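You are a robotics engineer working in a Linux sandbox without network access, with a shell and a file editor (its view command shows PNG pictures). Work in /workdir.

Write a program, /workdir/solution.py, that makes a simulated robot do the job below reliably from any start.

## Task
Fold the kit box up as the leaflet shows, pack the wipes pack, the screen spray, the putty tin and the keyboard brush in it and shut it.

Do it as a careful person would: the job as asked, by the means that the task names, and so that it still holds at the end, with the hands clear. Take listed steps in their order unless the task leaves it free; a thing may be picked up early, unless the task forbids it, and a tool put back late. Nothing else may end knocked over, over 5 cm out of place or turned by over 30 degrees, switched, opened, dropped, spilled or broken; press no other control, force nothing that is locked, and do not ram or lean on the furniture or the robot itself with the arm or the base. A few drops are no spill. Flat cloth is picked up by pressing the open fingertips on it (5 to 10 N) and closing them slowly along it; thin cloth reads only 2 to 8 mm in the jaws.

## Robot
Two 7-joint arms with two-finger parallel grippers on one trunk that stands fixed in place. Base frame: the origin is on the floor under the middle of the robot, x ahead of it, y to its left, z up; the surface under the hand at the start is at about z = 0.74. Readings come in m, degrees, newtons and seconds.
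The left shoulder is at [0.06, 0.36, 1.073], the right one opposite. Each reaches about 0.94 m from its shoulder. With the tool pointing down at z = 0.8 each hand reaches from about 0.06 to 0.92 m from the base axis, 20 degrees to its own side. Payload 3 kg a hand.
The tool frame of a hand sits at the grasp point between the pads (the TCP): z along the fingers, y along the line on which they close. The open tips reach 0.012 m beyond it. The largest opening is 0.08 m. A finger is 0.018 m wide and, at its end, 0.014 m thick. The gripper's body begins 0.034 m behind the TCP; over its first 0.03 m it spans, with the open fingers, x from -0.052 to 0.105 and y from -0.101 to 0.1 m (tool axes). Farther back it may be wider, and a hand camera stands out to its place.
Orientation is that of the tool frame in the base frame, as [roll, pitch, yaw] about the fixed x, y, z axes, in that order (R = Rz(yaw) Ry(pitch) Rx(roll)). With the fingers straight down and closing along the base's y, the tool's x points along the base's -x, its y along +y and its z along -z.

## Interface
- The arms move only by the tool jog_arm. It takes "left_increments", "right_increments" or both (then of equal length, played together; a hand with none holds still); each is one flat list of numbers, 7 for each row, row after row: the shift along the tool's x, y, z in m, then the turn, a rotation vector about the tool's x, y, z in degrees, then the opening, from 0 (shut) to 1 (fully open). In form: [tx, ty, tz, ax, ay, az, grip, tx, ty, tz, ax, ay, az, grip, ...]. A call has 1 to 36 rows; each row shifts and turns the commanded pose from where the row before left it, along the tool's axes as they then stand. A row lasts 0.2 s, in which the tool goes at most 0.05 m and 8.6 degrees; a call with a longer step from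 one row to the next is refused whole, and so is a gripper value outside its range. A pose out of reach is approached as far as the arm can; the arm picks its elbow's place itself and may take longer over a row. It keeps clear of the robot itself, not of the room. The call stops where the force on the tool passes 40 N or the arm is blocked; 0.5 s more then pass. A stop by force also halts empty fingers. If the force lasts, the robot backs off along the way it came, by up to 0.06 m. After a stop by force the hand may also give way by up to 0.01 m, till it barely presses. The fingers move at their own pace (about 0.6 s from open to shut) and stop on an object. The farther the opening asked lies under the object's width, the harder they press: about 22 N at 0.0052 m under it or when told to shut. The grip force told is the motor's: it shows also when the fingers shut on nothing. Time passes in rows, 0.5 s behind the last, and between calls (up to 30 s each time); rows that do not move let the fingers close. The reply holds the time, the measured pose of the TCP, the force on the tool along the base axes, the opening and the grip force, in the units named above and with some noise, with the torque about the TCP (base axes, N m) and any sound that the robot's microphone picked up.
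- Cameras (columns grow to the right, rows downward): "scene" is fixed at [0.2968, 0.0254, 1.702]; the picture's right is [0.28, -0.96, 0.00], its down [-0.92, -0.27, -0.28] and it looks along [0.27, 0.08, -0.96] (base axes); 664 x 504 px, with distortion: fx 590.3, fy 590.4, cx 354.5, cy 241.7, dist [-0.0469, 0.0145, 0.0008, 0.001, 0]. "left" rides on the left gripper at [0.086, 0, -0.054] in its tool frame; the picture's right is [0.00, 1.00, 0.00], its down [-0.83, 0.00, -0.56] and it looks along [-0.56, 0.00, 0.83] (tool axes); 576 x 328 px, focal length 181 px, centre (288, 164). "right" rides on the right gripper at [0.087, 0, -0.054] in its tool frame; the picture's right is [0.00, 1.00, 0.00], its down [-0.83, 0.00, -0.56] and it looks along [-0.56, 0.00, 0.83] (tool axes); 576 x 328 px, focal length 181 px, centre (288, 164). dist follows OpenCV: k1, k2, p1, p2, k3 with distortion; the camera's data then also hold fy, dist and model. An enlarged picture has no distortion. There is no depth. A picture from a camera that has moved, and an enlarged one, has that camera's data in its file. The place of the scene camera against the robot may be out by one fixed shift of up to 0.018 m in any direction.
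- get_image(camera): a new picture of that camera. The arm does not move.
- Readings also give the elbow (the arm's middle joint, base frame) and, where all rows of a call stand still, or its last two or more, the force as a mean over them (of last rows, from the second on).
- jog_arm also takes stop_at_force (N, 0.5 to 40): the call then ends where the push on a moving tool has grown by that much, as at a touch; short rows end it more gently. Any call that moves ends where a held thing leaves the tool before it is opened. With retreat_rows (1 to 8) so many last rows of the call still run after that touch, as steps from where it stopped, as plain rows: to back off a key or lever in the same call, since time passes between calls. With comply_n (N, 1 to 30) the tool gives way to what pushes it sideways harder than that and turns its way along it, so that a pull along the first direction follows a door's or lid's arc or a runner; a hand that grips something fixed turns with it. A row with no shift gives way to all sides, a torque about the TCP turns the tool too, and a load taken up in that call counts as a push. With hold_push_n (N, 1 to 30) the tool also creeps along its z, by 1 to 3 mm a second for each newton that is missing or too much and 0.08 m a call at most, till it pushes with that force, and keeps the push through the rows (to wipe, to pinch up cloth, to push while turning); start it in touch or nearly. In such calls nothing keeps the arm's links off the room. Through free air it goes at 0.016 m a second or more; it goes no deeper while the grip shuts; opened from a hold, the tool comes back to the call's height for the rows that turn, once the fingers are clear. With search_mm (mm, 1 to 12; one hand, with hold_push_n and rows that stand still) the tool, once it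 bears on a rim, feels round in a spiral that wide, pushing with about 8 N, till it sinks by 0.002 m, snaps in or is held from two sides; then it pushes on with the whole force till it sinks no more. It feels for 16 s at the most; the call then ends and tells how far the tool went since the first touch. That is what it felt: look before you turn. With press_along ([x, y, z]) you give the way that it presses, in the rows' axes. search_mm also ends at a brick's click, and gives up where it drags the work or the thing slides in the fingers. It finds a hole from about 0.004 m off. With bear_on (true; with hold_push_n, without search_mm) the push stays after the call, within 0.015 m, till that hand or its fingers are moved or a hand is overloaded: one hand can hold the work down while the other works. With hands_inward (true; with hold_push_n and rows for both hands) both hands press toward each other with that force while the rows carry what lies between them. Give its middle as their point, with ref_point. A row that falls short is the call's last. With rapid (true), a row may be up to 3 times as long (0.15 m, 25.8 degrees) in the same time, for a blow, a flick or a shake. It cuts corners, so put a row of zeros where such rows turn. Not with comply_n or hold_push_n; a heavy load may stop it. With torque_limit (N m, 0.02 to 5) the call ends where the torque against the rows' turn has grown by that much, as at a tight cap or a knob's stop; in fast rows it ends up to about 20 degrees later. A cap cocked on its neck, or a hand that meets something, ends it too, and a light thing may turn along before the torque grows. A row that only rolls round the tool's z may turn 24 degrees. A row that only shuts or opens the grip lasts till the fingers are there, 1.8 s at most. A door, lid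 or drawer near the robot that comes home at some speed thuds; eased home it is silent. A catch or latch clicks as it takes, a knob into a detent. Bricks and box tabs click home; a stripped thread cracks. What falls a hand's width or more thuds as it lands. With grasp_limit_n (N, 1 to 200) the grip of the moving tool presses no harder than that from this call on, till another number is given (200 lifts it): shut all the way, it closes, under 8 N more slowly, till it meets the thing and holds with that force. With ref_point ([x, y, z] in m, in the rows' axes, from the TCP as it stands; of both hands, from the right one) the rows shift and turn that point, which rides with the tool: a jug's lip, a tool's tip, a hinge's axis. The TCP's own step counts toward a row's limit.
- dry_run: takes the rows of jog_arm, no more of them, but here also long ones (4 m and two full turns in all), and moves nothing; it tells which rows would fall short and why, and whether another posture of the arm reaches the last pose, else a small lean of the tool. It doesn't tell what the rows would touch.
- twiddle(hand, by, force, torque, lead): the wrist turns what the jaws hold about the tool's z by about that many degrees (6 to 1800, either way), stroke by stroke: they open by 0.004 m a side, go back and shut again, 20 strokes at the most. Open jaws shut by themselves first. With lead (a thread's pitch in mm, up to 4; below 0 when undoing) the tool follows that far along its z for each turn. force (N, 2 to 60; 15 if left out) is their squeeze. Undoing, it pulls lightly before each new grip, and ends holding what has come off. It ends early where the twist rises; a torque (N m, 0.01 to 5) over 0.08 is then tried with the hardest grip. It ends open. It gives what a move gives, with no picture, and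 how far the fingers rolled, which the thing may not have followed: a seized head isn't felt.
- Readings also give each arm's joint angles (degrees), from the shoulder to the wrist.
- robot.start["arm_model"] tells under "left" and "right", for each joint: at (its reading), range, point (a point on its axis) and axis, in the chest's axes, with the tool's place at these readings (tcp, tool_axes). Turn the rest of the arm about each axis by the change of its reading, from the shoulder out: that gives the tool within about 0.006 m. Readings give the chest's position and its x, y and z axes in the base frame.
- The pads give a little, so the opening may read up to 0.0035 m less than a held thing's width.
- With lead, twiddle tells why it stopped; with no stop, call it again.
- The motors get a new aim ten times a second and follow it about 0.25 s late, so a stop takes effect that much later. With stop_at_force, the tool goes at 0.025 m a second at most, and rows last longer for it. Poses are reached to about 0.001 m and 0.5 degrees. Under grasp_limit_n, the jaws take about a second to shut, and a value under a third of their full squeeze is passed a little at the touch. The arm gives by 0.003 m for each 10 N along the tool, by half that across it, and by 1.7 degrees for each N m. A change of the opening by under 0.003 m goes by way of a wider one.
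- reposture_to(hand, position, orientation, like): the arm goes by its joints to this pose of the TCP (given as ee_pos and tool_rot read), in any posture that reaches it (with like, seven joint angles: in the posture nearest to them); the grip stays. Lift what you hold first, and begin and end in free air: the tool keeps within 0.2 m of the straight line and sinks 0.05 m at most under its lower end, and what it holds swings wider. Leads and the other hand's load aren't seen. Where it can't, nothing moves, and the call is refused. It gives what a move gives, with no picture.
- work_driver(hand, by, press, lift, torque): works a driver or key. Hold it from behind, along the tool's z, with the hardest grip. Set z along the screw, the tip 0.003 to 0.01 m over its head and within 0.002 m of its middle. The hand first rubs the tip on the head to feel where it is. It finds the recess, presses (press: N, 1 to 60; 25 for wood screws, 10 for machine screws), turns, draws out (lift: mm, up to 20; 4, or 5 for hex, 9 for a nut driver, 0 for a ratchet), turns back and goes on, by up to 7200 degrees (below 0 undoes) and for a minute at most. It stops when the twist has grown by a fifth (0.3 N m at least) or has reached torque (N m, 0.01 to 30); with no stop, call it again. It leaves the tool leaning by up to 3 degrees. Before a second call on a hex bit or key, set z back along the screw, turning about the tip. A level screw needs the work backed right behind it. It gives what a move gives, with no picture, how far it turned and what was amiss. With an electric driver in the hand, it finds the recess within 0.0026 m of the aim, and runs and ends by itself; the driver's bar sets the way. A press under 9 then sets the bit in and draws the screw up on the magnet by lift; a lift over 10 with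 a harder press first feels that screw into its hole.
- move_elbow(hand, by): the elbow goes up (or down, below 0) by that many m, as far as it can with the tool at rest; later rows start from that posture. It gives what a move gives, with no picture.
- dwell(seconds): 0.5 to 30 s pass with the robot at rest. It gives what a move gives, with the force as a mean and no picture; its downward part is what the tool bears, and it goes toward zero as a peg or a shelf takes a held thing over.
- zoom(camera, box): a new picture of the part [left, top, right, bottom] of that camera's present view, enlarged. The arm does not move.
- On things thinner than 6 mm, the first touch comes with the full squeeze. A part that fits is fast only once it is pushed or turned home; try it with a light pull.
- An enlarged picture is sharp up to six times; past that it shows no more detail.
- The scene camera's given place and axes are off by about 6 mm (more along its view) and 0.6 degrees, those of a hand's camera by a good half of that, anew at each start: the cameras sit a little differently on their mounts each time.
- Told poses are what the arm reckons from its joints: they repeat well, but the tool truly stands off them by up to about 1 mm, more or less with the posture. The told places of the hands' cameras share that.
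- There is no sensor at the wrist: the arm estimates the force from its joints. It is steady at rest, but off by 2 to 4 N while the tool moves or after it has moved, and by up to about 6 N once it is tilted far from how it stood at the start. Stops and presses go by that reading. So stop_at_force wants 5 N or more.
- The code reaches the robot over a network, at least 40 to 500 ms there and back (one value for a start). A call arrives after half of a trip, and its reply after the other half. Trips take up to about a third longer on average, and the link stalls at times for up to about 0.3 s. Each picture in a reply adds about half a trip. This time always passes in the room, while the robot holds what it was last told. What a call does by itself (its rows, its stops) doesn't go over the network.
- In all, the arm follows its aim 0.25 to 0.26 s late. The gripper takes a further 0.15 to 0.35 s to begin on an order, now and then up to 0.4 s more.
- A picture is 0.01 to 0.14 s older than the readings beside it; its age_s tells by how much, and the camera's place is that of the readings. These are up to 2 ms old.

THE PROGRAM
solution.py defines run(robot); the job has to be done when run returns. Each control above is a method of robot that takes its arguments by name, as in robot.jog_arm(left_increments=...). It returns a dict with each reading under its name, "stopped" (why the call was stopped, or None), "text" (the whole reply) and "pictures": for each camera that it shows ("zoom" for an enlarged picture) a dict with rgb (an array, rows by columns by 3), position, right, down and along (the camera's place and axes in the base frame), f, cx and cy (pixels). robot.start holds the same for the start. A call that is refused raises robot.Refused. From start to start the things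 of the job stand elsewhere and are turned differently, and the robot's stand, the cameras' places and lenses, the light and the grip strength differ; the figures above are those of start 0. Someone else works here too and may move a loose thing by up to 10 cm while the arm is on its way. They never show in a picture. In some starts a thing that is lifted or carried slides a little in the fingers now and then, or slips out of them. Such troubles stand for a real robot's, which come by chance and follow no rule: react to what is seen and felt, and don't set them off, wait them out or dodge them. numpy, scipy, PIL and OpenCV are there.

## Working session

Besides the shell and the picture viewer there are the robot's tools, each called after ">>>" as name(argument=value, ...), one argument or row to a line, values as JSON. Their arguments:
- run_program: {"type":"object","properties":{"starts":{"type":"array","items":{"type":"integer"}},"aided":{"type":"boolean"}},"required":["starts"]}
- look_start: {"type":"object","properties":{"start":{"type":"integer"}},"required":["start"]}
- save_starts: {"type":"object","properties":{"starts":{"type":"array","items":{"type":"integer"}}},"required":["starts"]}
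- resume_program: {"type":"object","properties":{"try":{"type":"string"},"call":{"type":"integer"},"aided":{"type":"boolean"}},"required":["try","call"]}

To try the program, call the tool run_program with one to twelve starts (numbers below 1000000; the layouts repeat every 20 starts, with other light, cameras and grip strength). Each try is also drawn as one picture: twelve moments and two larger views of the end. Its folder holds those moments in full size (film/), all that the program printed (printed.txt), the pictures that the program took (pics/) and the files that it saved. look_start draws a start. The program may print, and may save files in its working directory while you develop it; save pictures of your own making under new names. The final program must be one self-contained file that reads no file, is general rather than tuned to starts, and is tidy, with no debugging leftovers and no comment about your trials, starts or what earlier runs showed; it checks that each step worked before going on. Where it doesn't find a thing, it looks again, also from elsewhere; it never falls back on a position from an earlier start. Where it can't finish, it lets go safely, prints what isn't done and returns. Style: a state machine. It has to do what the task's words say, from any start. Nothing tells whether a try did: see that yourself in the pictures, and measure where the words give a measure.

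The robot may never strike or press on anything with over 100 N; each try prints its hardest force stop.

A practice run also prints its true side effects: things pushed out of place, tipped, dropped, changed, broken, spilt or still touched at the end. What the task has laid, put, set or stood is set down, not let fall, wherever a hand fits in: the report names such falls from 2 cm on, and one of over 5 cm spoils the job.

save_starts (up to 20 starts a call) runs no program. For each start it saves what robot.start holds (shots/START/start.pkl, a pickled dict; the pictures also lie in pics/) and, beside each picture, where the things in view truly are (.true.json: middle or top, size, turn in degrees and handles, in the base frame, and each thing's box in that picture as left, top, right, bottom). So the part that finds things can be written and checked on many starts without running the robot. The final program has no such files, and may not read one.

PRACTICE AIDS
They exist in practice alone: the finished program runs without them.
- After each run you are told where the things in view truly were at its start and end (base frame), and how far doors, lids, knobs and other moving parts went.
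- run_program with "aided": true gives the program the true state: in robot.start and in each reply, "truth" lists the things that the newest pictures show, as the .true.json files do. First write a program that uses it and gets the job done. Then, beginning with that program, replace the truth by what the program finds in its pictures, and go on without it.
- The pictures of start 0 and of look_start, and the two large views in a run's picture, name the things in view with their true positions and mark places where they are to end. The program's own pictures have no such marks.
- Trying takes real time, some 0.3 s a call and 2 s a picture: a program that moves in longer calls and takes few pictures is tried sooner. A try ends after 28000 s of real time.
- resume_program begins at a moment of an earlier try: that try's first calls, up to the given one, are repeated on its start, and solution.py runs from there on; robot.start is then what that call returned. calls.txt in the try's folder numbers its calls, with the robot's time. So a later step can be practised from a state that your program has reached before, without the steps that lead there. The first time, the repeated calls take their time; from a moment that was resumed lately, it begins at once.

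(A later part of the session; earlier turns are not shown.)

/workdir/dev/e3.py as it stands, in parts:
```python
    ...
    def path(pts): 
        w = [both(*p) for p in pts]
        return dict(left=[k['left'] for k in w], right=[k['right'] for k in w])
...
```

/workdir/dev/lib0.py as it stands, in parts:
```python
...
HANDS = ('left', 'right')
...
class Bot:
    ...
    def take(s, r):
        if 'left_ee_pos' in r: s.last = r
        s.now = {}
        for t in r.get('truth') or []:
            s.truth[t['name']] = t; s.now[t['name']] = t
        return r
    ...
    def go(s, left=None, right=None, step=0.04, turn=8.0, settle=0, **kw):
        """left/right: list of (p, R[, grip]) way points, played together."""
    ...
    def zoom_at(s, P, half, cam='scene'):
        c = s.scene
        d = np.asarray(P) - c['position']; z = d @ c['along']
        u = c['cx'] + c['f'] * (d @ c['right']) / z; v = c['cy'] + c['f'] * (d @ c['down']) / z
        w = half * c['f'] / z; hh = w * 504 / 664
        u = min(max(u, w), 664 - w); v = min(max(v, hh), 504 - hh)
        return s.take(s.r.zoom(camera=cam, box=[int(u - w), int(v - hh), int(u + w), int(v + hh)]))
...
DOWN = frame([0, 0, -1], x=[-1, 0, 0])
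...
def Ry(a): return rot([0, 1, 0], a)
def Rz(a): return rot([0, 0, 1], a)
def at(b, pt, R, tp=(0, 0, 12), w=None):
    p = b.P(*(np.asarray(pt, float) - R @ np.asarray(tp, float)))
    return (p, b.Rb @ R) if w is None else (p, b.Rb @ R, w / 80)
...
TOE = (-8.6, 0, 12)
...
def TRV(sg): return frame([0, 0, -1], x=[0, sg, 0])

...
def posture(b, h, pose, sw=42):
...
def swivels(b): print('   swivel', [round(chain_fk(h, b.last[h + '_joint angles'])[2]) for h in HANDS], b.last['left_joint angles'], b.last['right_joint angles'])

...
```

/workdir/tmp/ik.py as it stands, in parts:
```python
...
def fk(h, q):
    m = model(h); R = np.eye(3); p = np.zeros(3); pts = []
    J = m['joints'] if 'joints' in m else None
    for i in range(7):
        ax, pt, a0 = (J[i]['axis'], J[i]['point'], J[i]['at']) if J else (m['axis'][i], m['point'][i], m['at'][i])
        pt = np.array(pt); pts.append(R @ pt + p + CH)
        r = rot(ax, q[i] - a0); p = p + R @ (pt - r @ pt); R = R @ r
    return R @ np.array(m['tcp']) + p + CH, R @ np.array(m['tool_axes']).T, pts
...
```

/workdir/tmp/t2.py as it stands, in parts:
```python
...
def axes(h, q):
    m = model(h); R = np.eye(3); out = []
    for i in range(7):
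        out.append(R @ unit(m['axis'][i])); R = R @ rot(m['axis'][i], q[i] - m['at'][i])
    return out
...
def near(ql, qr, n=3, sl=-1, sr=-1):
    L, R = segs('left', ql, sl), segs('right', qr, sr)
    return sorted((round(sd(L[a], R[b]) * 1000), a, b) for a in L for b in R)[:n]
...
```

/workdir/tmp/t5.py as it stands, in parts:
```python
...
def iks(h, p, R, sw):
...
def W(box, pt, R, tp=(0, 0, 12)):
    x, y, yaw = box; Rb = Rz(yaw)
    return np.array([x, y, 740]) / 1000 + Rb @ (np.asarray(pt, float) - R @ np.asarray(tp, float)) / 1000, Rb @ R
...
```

```bash
cd /workdir; ls runs/003_start1/pics runs/002_start1/pics; cat runs/003_start1/calls.txt | head -30; cat tmp/mont.py; python3 - <<'EOF'
import pickle, json, glob
for s in range(20):
    st = pickle.load(open(f'/workdir/shots/{s}/start.pkl', 'rb'))
    T = {}
    for f in glob.glob(f'/workdir/shots/{s}/pics/*.true.json'):
        for t in json.load(open(f))['things']: T[t['name']] = t
    print(s, T['kit box']['size'], T['kit box']['centre'][2], [T[n]['size'] for n in ('wipes pack', 'screen spray', 'putty tin', 'keyboard brush') if n in T] if s % 5 == 0 else '', {k: (round(v['f']), 'dist' in v) for k, v in st['pictures'].items()}, st['chest position'], st['left_ee_pos'], st['right_ee_pos'])
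EOF
```

```text
runs/002_start1/pics:
000_left.json
000_left.png
000_right.json
000_right.png
000_scene.json
000_scene.png
001_zoom.json
001_zoom.png
002_zoom.json
002_zoom.png
003_zoom.json
003_zoom.png
004_zoom.json
004_zoom.png
005_zoom.json
005_zoom.png
007_zoom.json
007_zoom.png
008_zoom.json
008_zoom.png
010_zoom.json
010_zoom.png
011_scene.json
011_scene.png

runs/003_start1/pics:
000_left.json
000_left.png
000_right.json
000_right.png
000_scene.json
000_scene.png
004_zoom.json
004_zoom.png
005_zoom.json
005_zoom.png
007_zoom.json
007_zoom.png
010_zoom.json
010_zoom.png
011_zoom.json
011_zoom.png
013_zoom.json
013_zoom.png
014_right.json
014_right.png
015_zoom.json
015_zoom.png
1 2.5 s jog_arm
2 6.1 s jog_arm
3 6.5 s zoom
4 7.0 s zoom
5 10.1 s jog_arm
6 10.4 s zoom
7 14.3 s jog_arm
8 14.6 s zoom
9 15.2 s zoom
10 18.0 s jog_arm
11 18.3 s zoom
12 18.9 s get_image
13 19.4 s zoom
import sys
from PIL import Image, ImageDraw
def mont(files, out, cols=3, scale=1.0):
    ims=[Image.open(f).convert('RGB') for f in files]
    w=int(max(i.width for i in ims)*scale); h=int(max(i.height for i in ims)*scale)
    rows=(len(ims)+cols-1)//cols
    W=Image.new('RGB',(cols*(w+2),rows*(h+2)))
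    for k,(im,f) in enumerate(zip(ims,files)):
        im=im.resize((int(im.width*scale),int(im.height*scale)),Image.LANCZOS)
        ImageDraw.Draw(im).text((3,3),f.split('/')[-1][:-4],fill=(0,255,255))
        W.paste(im,((k%cols)*(w+2),(k//cols)*(h+2)))
    W.save(out)
if __name__=='__main__':
    mont(sys.argv[4:], sys.argv[1], int(sys.argv[2]), float(sys.argv[3]))
0 [0.158, 0.168, 0.003] 0.741 [[0.07, 0.046, 0.02], [0.03, 0.083, 0.02], [0.044, 0.044, 0.021], [0.06, 0.032, 0.018]] {'scene': (590, True), 'right': (181, False), 'left': (181, False)} [-0.0001, 0.0, 1.0729] [0.5707, 0.26, 0.9959] [0.5095, -0.1459, 1.0433]
1 [0.158, 0.168, 0.003] 0.741  {'scene': (449, True), 'right': (181, False), 'left': (181, False)} [0.0, -0.0001, 1.073] [0.5905, 0.2951, 1.039] [0.5378, -0.138, 1.0152]
2 [0.158, 0.168, 0.003] 0.741  {'scene': (518, True), 'right': (181, False), 'left': (181, False)} [-0.0002, 0.0001, 1.0731] [0.5466, 0.405, 1.0472] [0.598, -0.1273, 1.04]
3 [0.158, 0.168, 0.003] 0.741  {'scene': (633, True), 'right': (181, False), 'left': (181, False)} [-0.0002, -0.0, 1.073] [0.5033, 0.1407, 1.0575] [0.6124, -0.2796, 1.0199]
4 [0.158, 0.168, 0.003] 0.741  {'scene': (529, True), 'right': (181, False), 'left': (181, False)} [0.0001, 0.0001, 1.073] [0.5126, 0.255, 1.0312] [0.5358, -0.2582, 1.0109]
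5 [0.158, 0.168, 0.003] 0.741 [[0.07, 0.046, 0.02], [0.03, 0.083, 0.02], [0.044, 0.044, 0.021], [0.06, 0.032, 0.018]] {'scene': (535, True), 'right': (181, False), 'left': (181, False)} [0.0002, -0.0001, 1.0731] [0.5285, 0.2526, 0.9992] [0.4843, -0.189, 1.0532]
6 [0.158, 0.168, 0.003] 0.741  {'scene': (463, True), 'right': (181, False), 'left': (181, False)} [0.0001, 0.0, 1.073] [0.404, 0.3361, 1.0562] [0.4816, -0.0578, 1.0363]
7 [0.158, 0.168, 0.003] 0.741  {'scene': (627, True), 'right': (181, False), 'left': (181, False)} [0.0003, 0.0, 1.073] [0.554, 0.145, 1.0645] [0.5747, -0.3032, 1.0117]
8 [0.158, 0.168, 0.003] 0.741  {'scene': (498, True), 'right': (181, False), 'left': (181, False)} [0.0001, -0.0002, 1.073] [0.4682, 0.2375, 0.9995] [0.6408, -0.2019, 1.0218]
9 [0.158, 0.168, 0.003] 0.741  {'scene': (510, True), 'right': (181, False), 'left': (181, False)} [-0.0, 0.0001, 1.0731] [0.5701, 0.1644, 1.0544] [0.5838, -0.2003, 0.9773]
10 [0.158, 0.168, 0.003] 0.741 [[0.07, 0.046, 0.02], [0.03, 0.083, 0.02], [0.044, 0.044, 0.021], [0.06, 0.032, 0.018]] {'scene': (593, True), 'right': (181, False), 'left': (181, False)} [0.0001, 0.0002, 1.0731] [0.6077, 0.2367, 1.0768] [0.4746, -0.2101, 0.9843]
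11 [0.158, 0.168, 0.003] 0.741  {'scene': (565, True), 'right': (181, False), 'left': (181, False)} [-0.0, 0.0, 1.073] [0.5557, 0.3051, 1.0674] [0.6153, -0.2745, 1.0306]
12 [0.158, 0.168, 0.003] 0.741  {'scene': (556, True), 'right': (181, False), 'left': (181, False)} [-0.0001, -0.0, 1.073] [0.5438, 0.4284, 1.0407] [0.5403, -0.1226, 1.0014]
13 [0.158, 0.168, 0.003] 0.741  {'scene': (589, True), 'right': (181, False), 'left': (181, False)} [0.0001, 0.0001, 1.0729] [0.4906, 0.1643, 1.0562] [0.5448, -0.2437, 0.9801]
14 [0.158, 0.168, 0.003] 0.741  {'scene': (514, True), 'right': (181, False), 'left': (181, False)} [0.0001, -0.0001, 1.0731] [0.5847, 0.3405, 1.0481] [0.5067, -0.0968, 1.0682]
15 [0.158, 0.168, 0.003] 0.741 [[0.07, 0.046, 0.02], [0.03, 0.083, 0.02], [0.044, 0.044, 0.021], [0.06, 0.032, 0.018]] {'scene': (599, True), 'right': (181, False), 'left': (181, False)} [-0.0, -0.0, 1.073] [0.5744, 0.1733, 1.0671] [0.5459, -0.3202, 1.0632]
16 [0.158, 0.168, 0.003] 0.741  {'scene': (483, True), 'right': (181, False), 'left': (181, False)} [-0.0, 0.0001, 1.0731] [0.4894, 0.3085, 1.0358] [0.5053, -0.1339, 1.0061]
17 [0.158, 0.168, 0.003] 0.741  {'scene': (530, True), 'right': (181, False), 'left': (181, False)} [-0.0001, -0.0, 1.0732] [0.623, 0.2374, 1.0599] [0.4813, -0.2588, 1.0149]
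18 [0.158, 0.168, 0.003] 0.741  {'scene': (565, True), 'right': (181, False), 'left': (181, False)} [-0.0001, 0.0, 1.073] [0.5704, 0.2491, 0.9782] [0.5383, -0.2529, 1.0387]
19 [0.158, 0.168, 0.003] 0.741  {'scene': (621, True), 'right': (181, False), 'left': (181, False)} [-0.0001, 0.0001, 1.073] [0.5902, 0.237, 0.9834] [0.4962, -0.2724, 1.0079]
```

```bash
cd /workdir; p=runs/003_start1/pics; python3 tmp/mont.py tmp/a.png 3 0.8 $p/004_zoom.png $p/005_zoom.png $p/007_zoom.png $p/010_zoom.png $p/011_zoom.png $p/015_zoom.png
```

```text
(no output)
```

View /workdir/tmp/a.png

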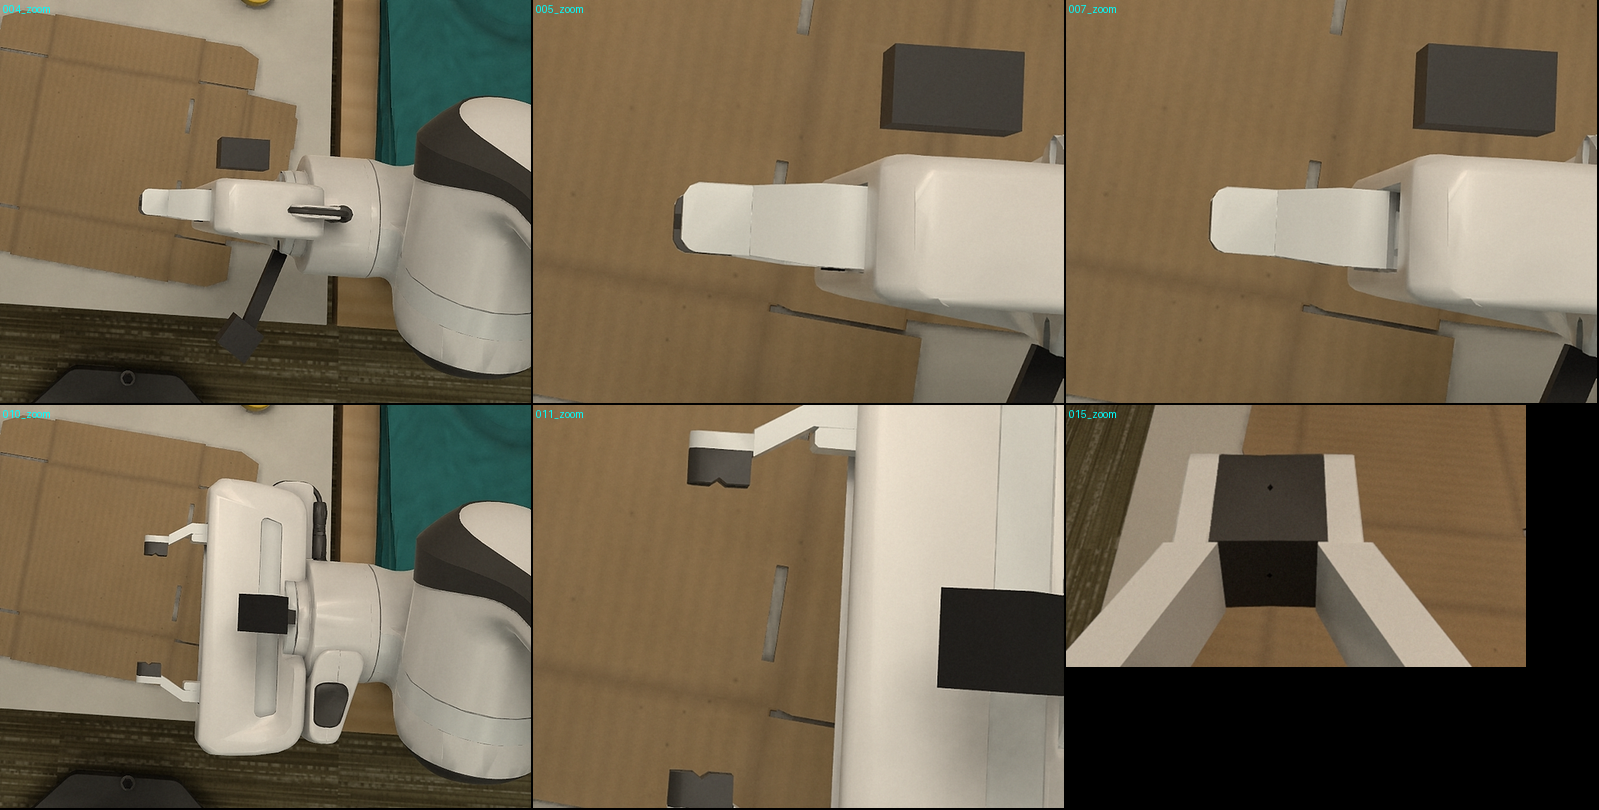

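```bash
cd /workdir; cat > tmp/t8.py <<'EOF'
import sys; sys.path.insert(0, 'tmp')
from t5 import *
import t2
def segs(h, q, side=-1):
    p, R, P = fk(h, q); A = axes(h, q); W = P[4]; f = A[4] * np.sign(A[4] @ (P[3] - W)); s = A[5] * side; x, y, z = R.T
    T = lambda *v: p + R @ np.array(v) / 1000
    return dict(fore=(W + f * 0.36, W + f * 0.24, 0.06), strut=(W + f * 0.2 + s * 0.075, W + s * 0.09, 0.035), j6=(W - s * 0.02, W + s * 0.08, 0.05),
                wrist=(W, p - z * 0.207, 0.048), flange=(p - z * 0.24, p - z * 0.12, 0.046),
                bar=(T(0, 75, -64), T(0, -75, -64), 0.031), cam=(T(88, 0, -56), T(50, 0, -80), 0.019), block=(T(-41, 0, -50), T(-41, 0, -80), 0.016), fing=(T(0, 0, 0), T(0, 0, -40), 0.012))
t2.segs = segs
BOX = [(513,23,28),(563,41,-6),(528,44,30),(422,-13,18),(556,-33,25),(416,-25,-18),(437,152,-19),(516,-40,22),(433,-17,15),(545,-61,32),(390,-70,12),(533,-30,18),(458,-203,19),(544,-60,17),(475,51,24),(556,-95,22),(497,20,6),(511,-153,10),(449,-73,22),(475,-47,25)]
if __name__ == '__main__':
  for i, box in enumerate(BOX):
    out = f'{i:2d} {box}'
    for far, nr, s in (('right', 'left', 1), ('left', 'right', -1)):
        res = []
        for pf, pn in ((((100, -25 * s, 3), Ry(20) @ DOWN, TOE), ((-55, 30 * s, 160), Ry(-20) @ DOWN, TOE)),
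                       (((55, -30 * s, 160), Ry(20) @ DOWN, (8.6, 0, 12)), ((-98, 25 * s, 3), Ry(-15) @ DOWN, (0, 0, 12))),
                       (((128, -15 * s, 4), Ry(10) @ DOWN, (8.6, 0, 12)), ((-128, 15 * s, 4), Ry(-10) @ DOWN, TOE)),
                       (((50, -15 * s, 32), Ry(25) @ DOWN, (8.6, 0, 12)), ((-50, 15 * s, 32), Ry(-25) @ DOWN, TOE))):
            q = {far: iks(far, *W(box, *pf), 50), nr: iks(nr, *W(box, *pn), 50)}
            d = t2.near(q['left'][0], q['right'][0], 1)[0]
            res.append(f"{d[0]:4d}{d[1][:2]}{d[2][:2]}" + ('!' if max(q['left'][1], q['right'][1]) > 1 else ' '))
        out += f' | far={far[0]} ' + ''.join(res)
    print(out)
EOF
time python3 tmp/t8.py
```

```text
 0 (513, 23, 28) | far=r   78bafo!  48j6ca!  75flfo!  13blca! | far=l   88j6ba  105cawr  137cabl   31cabl 
 1 (563, 41, -6) | far=r  102fica  105wrca  137blca   31blca  | far=l   43stba   55caj6   51j6j6   20j6j6 
 2 (528, 44, 30) | far=r   51bafo!  49j6ca!  36flfo!  14blca! | far=l   87j6ba  105cawr  137cabl   31cabl 
 3 (422, -13, 18) | far=r  100blj6!  40j6ca! 113j6j6!  10blca! | far=l   90j6ba   69caj6  136j6j6   31cabl 
 4 (556, -33, 25) | far=r   66bafo!  66j6ca!  70flfo!  20blca! | far=l   81j6ba  105cawr  137cabl   31cabl 
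 5 (416, -25, -18) | far=r  102fica  105wrca  137blca   31blca  | far=l   47j6bl!  -7caj6!  -8j6j6! -45j6j6!
 6 (437, 152, -19) | far=r  102fica  105wrca  137blca   31blca  | far=l   40j6bl!  -1caj6!   2j6j6! -39j6j6!
 7 (516, -40, 22) | far=r   86blj6!  60j6ca! 113j6j6!  18blca! | far=l   83j6ba  105cawr  137cabl   31cabl 
 8 (433, -17, 15) | far=r  101fica!  48j6ca! 121j6j6!  13blca! | far=l   84j6ba   65caj6  124j6j6   31cabl 
 9 (545, -61, 32) | far=r   50wrfo!  52j6ca!  51flfo!  16blca! | far=l   94j6ba  105cawr  137cabl   31cabl 
10 (390, -70, 12) | far=r  101fica!  43j6ca! 124blca!  11blca! | far=l   89j6ba   50caj6  116j6j6   31cabl 
11 (533, -30, 18) | far=r   92blj6   73j6ca! 126j6j6!  22blca! | far=l   76j6ba  103caj6  137cabl   31cabl 
12 (458, -203, 19) | far=r   88blj6!  63j6ca! 124j6j6!  20blca! | far=l   90j6ba  105cawr  137cabl   31cabl 
13 (544, -60, 17) | far=r   91blj6   79j6ca! 128flfo!  24blca! | far=l   74j6ba  105cawr  137cabl   31cabl 
14 (475, 51, 24) | far=r   88blj6!  45j6ca!  99j6j6!  12blca! | far=l   86j6ba   95caj6  137cabl   31cabl 
15 (556, -95, 22) | far=r   81bafo!  75j6ca!  96flfo!  23blca! | far=l   79j6ba  105cawr  137cabl   31cabl 
16 (497, 20, 6) | far=r  102fica   90j6ca! 135blca!  27blca! | far=l   69j6ba   61caj6   86j6j6   31cabl 
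17 (511, -153, 10) | far=r   98blj6   89j6ca! 136blca!  28blca! | far=l   72j6ba   96caj6  126j6j6   31cabl 
18 (449, -73, 22) | far=r   89blj6!  43j6ca! 109j6j6!  12blca! | far=l   95j6ba   95caj6  137cabl   31cabl 
19 (475, -47, 25) | far=r   84blj6!  44j6ca! 102j6j6!  13blca! | far=l   94j6ba  105cawr  137cabl   31cabl 
real	0m14.326s
user	0m13.775s
sys	0m0.175s
```

```bash
cd /workdir; cat > dev/e37.py <<'EOF'

def run(robot):
    b = Bot(robot); b.scene = robot.start['pictures']['scene']; b.box()
    shots = []
    def snap(r, tag):
        b.take(r); shots.append(dict(tag=tag, pic=list(r['pictures'].values())[0], last={k: v for k, v in b.last.items() if k != 'pictures'}, truth=r.get('truth')))
    posture(b, 'left', (np.array([0.42, 0.5, 0.98]), DOWN), 40); posture(b, 'right', (np.array([0.42, -0.42, 0.98]), DOWN), 40)
    snap(robot.get_image(camera='scene'), 'scene'); b.box()
    m = 1 if abs(b.truth['kit box']['yaw']) < 90 else -1
    if m < 0: b.Rb = b.Rb @ Rz(180)
    b.zoom_at(b.P(40, m * 72, 0), 0.33)
    yl, yr = (210, -70) if m > 0 else (70, -210)
    b.go(left=at(b, (0, yl, 190), TRV(1)), right=at(b, (0, yr, 190), TRV(-1)), settle=1); swivels(b)
    for h in HANDS: snap(robot.get_image(camera=h), h)
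    b.go(left=at(b, (-30, yl, 190), DOWN), right=at(b, (-30, yr, 190), DOWN), settle=1); swivels(b)
    for h in HANDS: snap(robot.get_image(camera=h), h)
    for n, h in (('screen spray', 'left'), ('wipes pack', 'left'), ('keyboard brush', 'right'), ('putty tin', 'right')):
        if m < 0: h = 'left' if h == 'right' else 'right'
        o = 'left' if h == 'right' else 'right'
        c = np.array(b.truth[n]['centre'])
        b.go(**{h: (c + [0, 0, 0.09], DOWN), o: (np.array([0.42, 0.45 if o == 'left' else -0.4, 0.95]), DOWN)}, settle=1)
        snap(robot.zoom(camera=h, box=[168, 150, 408, 287]), h + ' ' + n)
    pickle.dump(dict(shots=shots, truth=b.truth), open('survey.pkl', 'wb'))
    print(b.last['t'])
EOF
cat dev/lib0.py dev/e37.py > solution.py
```

```text
(no output)
```

>>> run_program(
  starts=[0,5,12,3],
  aided=true,
)

```text
start 0: the program ran to its end; ended at 25 s after 18 calls; force stops 0; side effects: none; picture: runs/057_start0/film.png
truly, at the start (base frame, m): kit box middle [0.513, 0.023, 0.741], turned 28.0 degrees; wipes pack middle [0.713, 0.143, 0.75], turned -73.0 degrees; kit box inside top [0.512, 0.024, 0.743], turned 28.0 degrees; screen spray middle [0.709, 0.276, 0.75], turned -50.0 degrees; putty tin middle [0.733, -0.043, 0.75], turned 69.0 degrees; keyboard brush middle [0.739, 0.05, 0.749], turned -169.0 degrees; kit box right lid wing middle [0.493, 0.257, 0.741], turned to 0.0 degrees (shut 90.0, open 0.0); kit box right back ear middle [0.552, 0.167, 0.741], turned to 0.0 degrees (shut 90.0, open 0.0); kit box lid middle [0.412, 0.21, 0.741], turned to -0.0 degrees (shut 90.0, open 0.0); kit box left front ear middle [0.474, -0.123, 0.741], turned to -0.0 degrees (shut 90.0, open 0.0); kit box back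 wall middle [0.461, 0.118, 0.741], turned to -0.0 degrees (shut 90.0, open 0.0); kit box wall top middle [0.578, -0.098, 0.741], turned to -0.0 degrees (shut 90.0, open 0.0); kit box inner wall middle [0.591, -0.122, 0.741], turned to 0.0 degrees (shut 90.0, open 0.0); kit box front wall middle [0.564, -0.073, 0.741], turned to -0.0 degrees (shut 90.0, open 0.0); kit box right side middle [0.604, 0.072, 0.741], turned to -0.0 degrees (shut 90.0, open 0.0); kit box lid flap middle [0.365, 0.297, 0.741], turned to 0.0 degrees (shut 90.0, open 0.0)
truly, at the end (base frame, m): kit box middle [0.513, 0.023, 0.741], turned 28.0 degrees; wipes pack middle [0.713, 0.143, 0.75], turned -73.0 degrees; kit box inside top [0.512, 0.024, 0.743], turned 28.0 degrees; screen spray middle [0.709, 0.276, 0.75], turned -50.0 degrees; putty tin middle [0.733, -0.043, 0.75], turned 69.0 degrees; keyboard brush middle [0.739, 0.05, 0.749], turned -169.0 degrees; kit box right front ear middle [0.656, -0.025, 0.741], turned to -0.0 degrees (shut 90.0, open 0.0); box leaflet middle [0.899, 0.03, 0.873], turned -91.0 degrees; kit box inner wall middle [0.591, -0.122, 0.741], turned to 0.0 degrees (shut 90.0, open 0.0); kit box wall top middle [0.578, -0.098, 0.741], turned to -0.0 degrees (shut 90.0, open 0.0); kit box front wall middle [0.564, -0.073, 0.741], turned to -0.0 degrees (shut 90.0, open 0.0); kit box right side middle [0.604, 0.072, 0.741], turned to -0.0 degrees (shut 90.0, open 0.0); kit box lid flap middle [0.365, 0.297, 0.741], turned to 0.0 degrees (shut 90.0, open 0.0); kit box left front ear middle [0.474, -0.123, 0.741], turned to -0.0 degrees (shut 90.0, open 0.0); kit box right lid wing middle [0.493, 0.257, 0.741], turned to 0.0 degrees (shut 90.0, open 0.0); kit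 box right back ear middle [0.552, 0.167, 0.741], turned to 0.0 degrees (shut 90.0, open 0.0)
truly, parts that move: kit box right lid wing turns from 90 (shut) to 0 (open) degrees: 0 at the start, 0 to 0 on the way, 0 at the end; kit box right back ear turns from 90 (shut) to 0 (open) degrees: 0 at the start, 0 to 0 on the way, 0 at the end; kit box lid turns from 90 (shut) to 0 (open) degrees: -0 at the start, -0 to -0 on the way, -0 at the end; kit box left front ear turns from 90 (shut) to 0 (open) degrees: -0 at the start, -0 to -0 on the way, -0 at the end; kit box back wall turns from 90 (shut) to 0 (open) degrees: -0 at the start, -0 to -0 on the way, -0 at the end; kit box wall top turns from 90 (shut) to 0 (open) degrees: -0 at the start, -0 to -0 on the way, -0 at the end; kit box inner wall turns from 90 (shut) to 0 (open) degrees: 0 at the start, 0 to 0 on the way, 0 at the end; kit box front wall turns from 90 (shut) to 0 (open) degrees: -0 at the start, -0 to -0 on the way, -0 at the end
   posture left [ 41.5 -42.6 -63.4 151.9 -44.5  59.6  12.3] [39.2, -40.3, -61.5, 152.4, -42.2, 57.6, 10.4] 2.7 None
   posture right [ 48.  -44.3 -59.1 155.6 -43.9  59.8  23.8] [46.3, -42.4, -57.6, 155.8, -42.1, 58.4, 22.5] 5.4 None
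   swivel [26, 39] [80.4, -28.8, -61.1, 155.2, -36.0, 45.8, -12.5] [148.2, -40.4, -107.8, 116.1, -45.8, 59.0, -54.9]
   swivel [16, 23] [64.0, -23.5, -40.5, 159.4, -23.3, 41.4, 71.9] [149.9, -24.8, -113.8, 124.2, -30.6, 49.4, 27.0]
24.9

start 5: the program ran to its end; ended at 28 s after 18 calls; force stops 0; side effects: none; picture: runs/057_start5/film.png
truly, at the start (base frame, m): kit box middle [0.416, -0.025, 0.741], turned -18.0 degrees; wipes pack middle [0.655, 0.117, 0.75], turned 100.0 degrees; kit box inside top [0.417, -0.023, 0.743], turned -18.0 degrees; screen spray middle [0.666, 0.242, 0.75], turned -11.0 degrees; putty tin middle [0.603, -0.117, 0.75], turned -88.0 degrees; keyboard brush middle [0.681, -0.043, 0.749], turned 9.0 degrees; kit box lid flap middle [0.51, 0.272, 0.741], turned to 0.0 degrees (shut 90.0, open 0.0); kit box lid middle [0.48, 0.177, 0.741], turned to 0.0 degrees (shut 90.0, open 0.0); kit box right lid wing middle [0.57, 0.152, 0.741], turned to 0.0 degrees (shut 90.0, open 0.0); kit box left lid wing middle [0.392, 0.209, 0.741], turned to 0.0 degrees (shut 90.0, open 0.0); kit box right front ear middle [0.482, -0.161, 0.741], turned to -0.0 degrees (shut 90.0, open 0.0); kit box back wall middle [0.449, 0.079, 0.741], turned to -0.0 degrees (shut 90.0, open 0.0); kit box right back ear middle [0.548, 0.047, 0.741], turned to 0.0 degrees (shut 90.0, open 0.0); kit box wall top middle [0.375, -0.155, 0.741], turned to -0.0 degrees (shut 90.0, open 0.0); kit box front wall middle [0.384, -0.129, 0.741], turned to -0.0 degrees (shut 90.0, open 0.0); kit box inner wall middle [0.367, -0.182, 0.741], turned to 0.0 degrees (shut 90.0, open 0.0)
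truly, at the end (base frame, m): kit box middle [0.416, -0.025, 0.741], turned -18.0 degrees; wipes pack middle [0.655, 0.117, 0.75], turned 100.0 degrees; kit box inside top [0.417, -0.023, 0.743], turned -18.0 degrees; screen spray middle [0.666, 0.242, 0.75], turned -11.0 degrees; putty tin middle [0.603, -0.117, 0.75], turned -88.0 degrees; keyboard brush middle [0.681, -0.043, 0.749], turned 9.0 degrees; kit box right side middle [0.515, -0.056, 0.741], turned to -0.0 degrees (shut 90.0, open 0.0); kit box right front ear middle [0.482, -0.161, 0.741], turned to -0.0 degrees (shut 90.0, open 0.0); kit box right back ear middle [0.548, 0.047, 0.741], turned to 0.0 degrees (shut 90.0, open 0.0); kit box front wall middle [0.384, -0.129, 0.741], turned to -0.0 degrees (shut 90.0, open 0.0); kit box wall top middle [0.375, -0.155, 0.741], turned to -0.0 degrees (shut 90.0, open 0.0); kit box inner wall middle [0.367, -0.182, 0.741], turned to 0.0 degrees (shut 90.0, open 0.0); kit box back wall middle [0.449, 0.079, 0.741], turned to -0.0 degrees (shut 90.0, open 0.0); box leaflet middle [0.87, -0.003, 0.873], turned -90.0 degrees; kit box right lid wing middle [0.57, 0.152, 0.741], turned to 0.0 degrees (shut 90.0, open 0.0); kit box lid flap middle [0.51, 0.272, 0.741], turned to 0.0 degrees (shut 90.0, open 0.0)
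truly, parts that move: kit box lid flap turns from 90 (shut) to 0 (open) degrees: 0 at the start, 0 to 0 on the way, 0 at the end; kit box lid turns from 90 (shut) to 0 (open) degrees: 0 at the start, 0 to 0 on the way, 0 at the end; kit box right lid wing turns from 90 (shut) to 0 (open) degrees: 0 at the start, 0 to 0 on the way, 0 at the end; kit box left lid wing turns from 90 (shut) to 0 (open) degrees: 0 at the start, 0 to 0 on the way, 0 at the end; kit box right front ear turns from 90 (shut) to 0 (open) degrees: -0 at the start, -0 to -0 on the way, -0 at the end; kit box back wall turns from 90 (shut) to 0 (open) degrees: -0 at the start, -0 to -0 on the way, -0 at the end; kit box right back ear turns from 90 (shut) to 0 (open) degrees: 0 at the start, 0 to 0 on the way, 0 at the end; kit box wall top turns from 90 (shut) to 0 (open) degrees: -0 at the start, -0 to -0 on the way, -0 at the end
   posture left [ 41.5 -42.6 -63.4 151.9 -44.5  59.6  12.3] [39.3, -40.3, -61.4, 152.3, -42.1, 57.7, 10.3] 2.9 None
   posture right [ 48.  -44.3 -59.1 155.6 -43.9  59.8  23.8] [46.2, -42.6, -57.5, 155.8, -42.0, 58.4, 22.2] 5.8 None
   swivel [32, 19] [109.0, -31.3, -85.9, 140.7, -42.0, 50.6, -53.9] [105.1, -19.8, -68.4, 148.0, -27.3, 43.1, -13.5]
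   swivel [17, 11] [88.5, -18.0, -66.4, 148.4, -25.3, 41.7, 24.6] [86.8, -15.0, -46.3, 151.8, -17.1, 40.2, 72.9]
27.1

start 12: the program ran to its end; ended at 17 s after 11 calls; force stops 0; side effects: none; picture: runs/057_start12/film.png
truly, at the start (base frame, m): kit box middle [0.458, 0.203, 0.741], turned 161.0 degrees; wipes pack middle [0.649, 0.096, 0.75], turned -141.0 degrees; kit box inside top [0.457, 0.202, 0.743], turned 161.0 degrees; screen spray middle [0.734, 0.301, 0.75], turned -113.0 degrees; putty tin middle [0.682, -0.079, 0.75], turned -61.0 degrees; keyboard brush middle [0.639, -0.175, 0.749], turned 162.0 degrees; kit box left lid wing middle [0.475, -0.031, 0.741], turned to 0.0 degrees (shut 90.0, open 0.0); kit box inner wall middle [0.512, 0.358, 0.741], turned to -0.0 degrees (shut 90.0, open 0.0); kit box wall top middle [0.503, 0.332, 0.741], turned to -0.0 degrees (shut 90.0, open 0.0); kit box lid flap middle [0.355, -0.09, 0.741], turned to 0.0 degrees (shut 90.0, open 0.0); kit box left back ear middle [0.52, 0.067, 0.741], turned to 0.0 degrees (shut 90.0, open 0.0); kit box lid middle [0.388, 0.003, 0.741], turned to 0.0 degrees (shut 90.0, open 0.0); kit box front wall middle [0.494, 0.306, 0.741], turned to -0.0 degrees (shut 90.0, open 0.0); kit box left front ear middle [0.592, 0.273, 0.741], turned to -0.0 degrees (shut 90.0, open 0.0); kit box right front ear middle [0.396, 0.341, 0.741], turned to -0.0 degrees (shut 90.0, open 0.0); kit box back wall middle [0.422, 0.101, 0.741], turned to -0.0 degrees (shut 90.0, open 0.0)
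truly, at the end (base frame, m): kit box middle [0.458, 0.203, 0.741], turned 161.0 degrees; wipes pack middle [0.649, 0.096, 0.75], turned -141.0 degrees; kit box inside top [0.457, 0.202, 0.743], turned 161.0 degrees; screen spray middle [0.734, 0.301, 0.75], turned -113.0 degrees; putty tin middle [0.682, -0.079, 0.75], turned -61.0 degrees; keyboard brush middle [0.639, -0.175, 0.749], turned 162.0 degrees; kit box left front ear middle [0.592, 0.273, 0.741], turned to -0.0 degrees (shut 90.0, open 0.0); kit box left side middle [0.556, 0.169, 0.741], turned to -0.0 degrees (shut 90.0, open 0.0); kit box front wall middle [0.494, 0.306, 0.741], turned to -0.0 degrees (shut 90.0, open 0.0); kit box wall top middle [0.503, 0.332, 0.741], turned to -0.0 degrees (shut 90.0, open 0.0); kit box right front ear middle [0.396, 0.341, 0.741], turned to -0.0 degrees (shut 90.0, open 0.0); kit box left back ear middle [0.52, 0.067, 0.741], turned to 0.0 degrees (shut 90.0, open 0.0); kit box inner wall middle [0.512, 0.358, 0.741], turned to -0.0 degrees (shut 90.0, open 0.0); kit box back wall middle [0.422, 0.101, 0.741], turned to -0.0 degrees (shut 90.0, open 0.0); kit box right side middle [0.36, 0.238, 0.741], turned to 0.0 degrees (shut 90.0, open 0.0); kit box left lid wing middle [0.475, -0.031, 0.741], turned to 0.0 degrees (shut 90.0, open 0.0)
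truly, parts that move: kit box left lid wing turns from 90 (shut) to 0 (open) degrees: 0 at the start, 0 to 0 on the way, 0 at the end; kit box inner wall turns from 90 (shut) to 0 (open) degrees: -0 at the start, -0 to -0 on the way, -0 at the end; kit box wall top turns from 90 (shut) to 0 (open) degrees: -0 at the start, -0 to -0 on the way, -0 at the end; kit box lid flap turns from 90 (shut) to 0 (open) degrees: 0 at the start, 0 to 0 on the way, 0 at the end; kit box left back ear turns from 90 (shut) to 0 (open) degrees: 0 at the start, 0 to 0 on the way, 0 at the end; kit box lid turns from 90 (shut) to 0 (open) degrees: 0 at the start, 0 to 0 on the way, 0 at the end; kit box front wall turns from 90 (shut) to 0 (open) degrees: -0 at the start, -0 to -0 on the way, -0 at the end; kit box left front ear turns from 90 (shut) to 0 (open) degrees: -0 at the start, -0 to -0 on the way, -0 at the end
   posture left [ 41.5 -42.6 -63.4 151.9 -44.5  59.6  12.3] [39.6, -40.3, -61.8, 152.2, -42.3, 57.8, 10.6] 2.7 None
   posture right [ 48.  -44.3 -59.1 155.6 -43.9  59.8  23.8] [46.4, -42.8, -57.7, 155.8, -42.2, 58.6, 22.2] 5.4 None
   swivel [40, -5] [91.0, -39.8, -80.0, 145.5, -50.0, 55.3, -61.0] [118.2, 5.6, -70.3, 137.4, 8.2, 41.1, -29.1]
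   swivel [24, -17] [72.3, -26.6, -63.8, 152.8, -34.6, 45.2, 17.8] [140.2, 17.1, -88.6, 138.9, 25.1, 43.3, 52.0]
   ! ['right hand out of reach, approached as far as the arm can: row 10 (row 10: the arm is stretched; short by 0.032 m and 1.0 degrees)']
   J [50.7, -36.6, -62.7, 156.5, -42.9, 51.5, 19.1] [54.7, 79.3, -39.6, 24.5, 39.3, 81.6, 45.1]
SHORT t=17 | L [-96.2 186.4 208.1] F[-0.  -0.5 -0.4] w80 | R [155.5  65.5 129.2] F[-1.   0.3 -1. ] w80 |  box[0. 0. 1.] yaw161 tilt0

start 3: the program ran to its end; ended at 24 s after 18 calls; force stops 0; side effects: none; picture: runs/057_start3/film.png
truly, at the start (base frame, m): kit box middle [0.422, -0.013, 0.741], turned 18.0 degrees; wipes pack middle [0.614, 0.031, 0.75], turned 116.0 degrees; kit box inside top [0.421, -0.011, 0.743], turned 18.0 degrees; screen spray middle [0.608, 0.134, 0.75], turned -77.0 degrees; putty tin middle [0.513, -0.254, 0.75], turned 88.0 degrees; keyboard brush middle [0.638, -0.227, 0.749], turned -102.0 degrees; kit box right back ear middle [0.487, 0.122, 0.741], turned to 0.0 degrees (shut 90.0, open 0.0); kit box inner wall middle [0.473, -0.169, 0.741], turned to 0.0 degrees (shut 90.0, open 0.0); kit box right lid wing middle [0.444, 0.221, 0.741], turned to 0.0 degrees (shut 90.0, open 0.0); kit box right side middle [0.521, 0.019, 0.741], turned to -0.0 degrees (shut 90.0, open 0.0); kit box back wall middle [0.388, 0.09, 0.741], turned to -0.0 degrees (shut 90.0, open 0.0); kit box wall top middle [0.465, -0.143, 0.741], turned to -0.0 degrees (shut 90.0, open 0.0); kit box right front ear middle [0.555, -0.085, 0.741], turned to -0.0 degrees (shut 90.0, open 0.0); kit box lid middle [0.356, 0.189, 0.741], turned to 0.0 degrees (shut 90.0, open 0.0); folded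 teal t-shirt middle [0.464, -0.479, 0.769], turned -89.0 degrees; kit box front wall middle [0.456, -0.116, 0.741], turned to -0.0 degrees (shut 90.0, open 0.0)
truly, at the end (base frame, m): kit box middle [0.422, -0.013, 0.741], turned 18.0 degrees; wipes pack middle [0.614, 0.031, 0.75], turned 116.0 degrees; kit box inside top [0.421, -0.011, 0.743], turned 18.0 degrees; screen spray middle [0.608, 0.134, 0.75], turned -77.0 degrees; putty tin middle [0.513, -0.254, 0.75], turned 88.0 degrees; keyboard brush middle [0.638, -0.227, 0.749], turned -102.0 degrees; kit box inner wall middle [0.473, -0.169, 0.741], turned to 0.0 degrees (shut 90.0, open 0.0); kit box wall top middle [0.465, -0.143, 0.741], turned to -0.0 degrees (shut 90.0, open 0.0); kit box front wall middle [0.456, -0.116, 0.741], turned to -0.0 degrees (shut 90.0, open 0.0); kit box right front ear middle [0.555, -0.085, 0.741], turned to -0.0 degrees (shut 90.0, open 0.0); kit box left front ear middle [0.358, -0.15, 0.741], turned to -0.0 degrees (shut 90.0, open 0.0); folded teal t-shirt middle [0.469, -0.472, 0.75], turned -91.0 degrees; folded teal t-shirt middle [0.464, -0.479, 0.769], turned -89.0 degrees; kit box lid flap middle [0.325, 0.283, 0.741], turned to 0.0 degrees (shut 90.0, open 0.0); kit box right side middle [0.521, 0.019, 0.741], turned to -0.0 degrees (shut 90.0, open 0.0); kit box left side middle [0.324, -0.045, 0.741], turned to -0.0 degrees (shut 90.0, open 0.0)
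truly, parts that move: kit box right back ear turns from 90 (shut) to 0 (open) degrees: 0 at the start, 0 to 0 on the way, 0 at the end; kit box inner wall turns from 90 (shut) to 0 (open) degrees: 0 at the start, 0 to 0 on the way, 0 at the end; kit box right lid wing turns from 90 (shut) to 0 (open) degrees: 0 at the start, 0 to 0 on the way, 0 at the end; kit box right side turns from 90 (shut) to 0 (open) degrees: -0 at the start, -0 to -0 on the way, -0 at the end; kit box back wall turns from 90 (shut) to 0 (open) degrees: -0 at the start, -0 to -0 on the way, -0 at the end; kit box wall top turns from 90 (shut) to 0 (open) degrees: -0 at the start, -0 to -0 on the way, -0 at the end; kit box right front ear turns from 90 (shut) to 0 (open) degrees: -0 at the start, -0 to -0 on the way, -0 at the end; kit box lid turns from 90 (shut) to 0 (open) degrees: 0 at the start, 0 to 0 on the way, 0 at the end
   posture left [ 41.5 -42.6 -63.4 151.9 -44.5  59.6  12.3] [39.5, -40.1, -61.7, 152.1, -42.0, 57.8, 10.6] 2.8 None
   posture right [ 48.  -44.3 -59.1 155.6 -43.9  59.8  23.8] [46.2, -42.6, -57.5, 155.9, -42.2, 58.3, 22.7] 5.4 None
   swivel [30, 27] [78.1, -36.1, -53.9, 162.4, -40.0, 48.0, -13.0] [124.2, -26.6, -88.3, 139.1, -37.0, 48.1, -45.3]
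   swivel [18, 13] [62.5, -31.7, -33.3, 167.0, -25.0, 43.0, 69.9] [103.2, -13.6, -67.1, 145.9, -18.7, 41.0, 33.1]
23.7
```

```bash
cd /workdir; for d in $(ls -d runs/* | tail -4); do echo $d; cat $d/printed.txt | cut -c1-200; ls $d; done
```

```text
runs/057_start0
   posture left [ 41.5 -42.6 -63.4 151.9 -44.5  59.6  12.3] [39.2, -40.3, -61.5, 152.4, -42.2, 57.6, 10.4] 2.7 None
   posture right [ 48.  -44.3 -59.1 155.6 -43.9  59.8  23.8] [46.3, -42.4, -57.6, 155.8, -42.1, 58.4, 22.5] 5.4 None
   swivel [26, 39] [80.4, -28.8, -61.1, 155.2, -36.0, 45.8, -12.5] [148.2, -40.4, -107.8, 116.1, -45.8, 59.0, -54.9]
   swivel [16, 23] [64.0, -23.5, -40.5, 159.4, -23.3, 41.4, 71.9] [149.9, -24.8, -113.8, 124.2, -30.6, 49.4, 27.0]
24.9
calls.txt
film
film.png
pics
printed.txt
solution.py
survey.pkl
runs/057_start12
   posture left [ 41.5 -42.6 -63.4 151.9 -44.5  59.6  12.3] [39.6, -40.3, -61.8, 152.2, -42.3, 57.8, 10.6] 2.7 None
   posture right [ 48.  -44.3 -59.1 155.6 -43.9  59.8  23.8] [46.4, -42.8, -57.7, 155.8, -42.2, 58.6, 22.2] 5.4 None
   swivel [40, -5] [91.0, -39.8, -80.0, 145.5, -50.0, 55.3, -61.0] [118.2, 5.6, -70.3, 137.4, 8.2, 41.1, -29.1]
   swivel [24, -17] [72.3, -26.6, -63.8, 152.8, -34.6, 45.2, 17.8] [140.2, 17.1, -88.6, 138.9, 25.1, 43.3, 52.0]
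   ! ['right hand out of reach, approached as far as the arm can: row 10 (row 10: the arm is stretched; short by 0.032 m and 1.0 degrees)']
   J [50.7, -36.6, -62.7, 156.5, -42.9, 51.5, 19.1] [54.7, 79.3, -39.6, 24.5, 39.3, 81.6, 45.1]
SHORT t=17 | L [-96.2 186.4 208.1] F[-0.  -0.5 -0.4] w80 | R [155.5  65.5 129.2] F[-1.   0.3 -1. ] w80 |  box[0. 0. 1.] yaw161 tilt0
calls.txt
film
film.png
pics
printed.txt
solution.py
runs/057_start3
   posture left [ 41.5 -42.6 -63.4 151.9 -44.5  59.6  12.3] [39.5, -40.1, -61.7, 152.1, -42.0, 57.8, 10.6] 2.8 None
   posture right [ 48.  -44.3 -59.1 155.6 -43.9  59.8  23.8] [46.2, -42.6, -57.5, 155.9, -42.2, 58.3, 22.7] 5.4 None
   swivel [30, 27] [78.1, -36.1, -53.9, 162.4, -40.0, 48.0, -13.0] [124.2, -26.6, -88.3, 139.1, -37.0, 48.1, -45.3]
   swivel [18, 13] [62.5, -31.7, -33.3, 167.0, -25.0, 43.0, 69.9] [103.2, -13.6, -67.1, 145.9, -18.7, 41.0, 33.1]
23.7
calls.txt
film
film.png
pics
printed.txt
solution.py
survey.pkl
runs/057_start5
   posture left [ 41.5 -42.6 -63.4 151.9 -44.5  59.6  12.3] [39.3, -40.3, -61.4, 152.3, -42.1, 57.7, 10.3] 2.9 None
   posture right [ 48.  -44.3 -59.1 155.6 -43.9  59.8  23.8] [46.2, -42.6, -57.5, 155.8, -42.0, 58.4, 22.2] 5.8 None
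   swivel [32, 19] [109.0, -31.3, -85.9, 140.7, -42.0, 50.6, -53.9] [105.1, -19.8, -68.4, 148.0, -27.3, 43.1, -13.5]
   swivel [17, 11] [88.5, -18.0, -66.4, 148.4, -25.3, 41.7, 24.6] [86.8, -15.0, -46.3, 151.8, -17.1, 40.2, 72.9]
27.1
calls.txt
film
film.png
pics
printed.txt
solution.py
survey.pkl
```

```bash
cd /workdir; ls runs/057_start0/pics | grep png | tr '\n' ' '; python3 - <<'EOF'
import pickle, cv2, numpy as np
rows = []
for s in (0, 5, 3):
    S = pickle.load(open(f'runs/057_start{s}/survey.pkl', 'rb'))['shots']
    ims = [cv2.resize(x['pic']['rgb'][..., ::-1], (400, 228), interpolation=cv2.INTER_AREA) for x in S[1:]]
    rows += [np.hstack(ims[:4]), np.hstack(ims[4:])] if s != 3 else [np.hstack(ims[4:])]
cv2.imwrite('tmp/a.png', np.vstack(rows))
EOF
```

```text
000_left.png 000_right.png 000_scene.png 004_scene.png 005_zoom.png 007_left.png 008_right.png 011_left.png 012_right.png 014_zoom.png 016_zoom.png 019_zoom.png 022_zoom.png 
```

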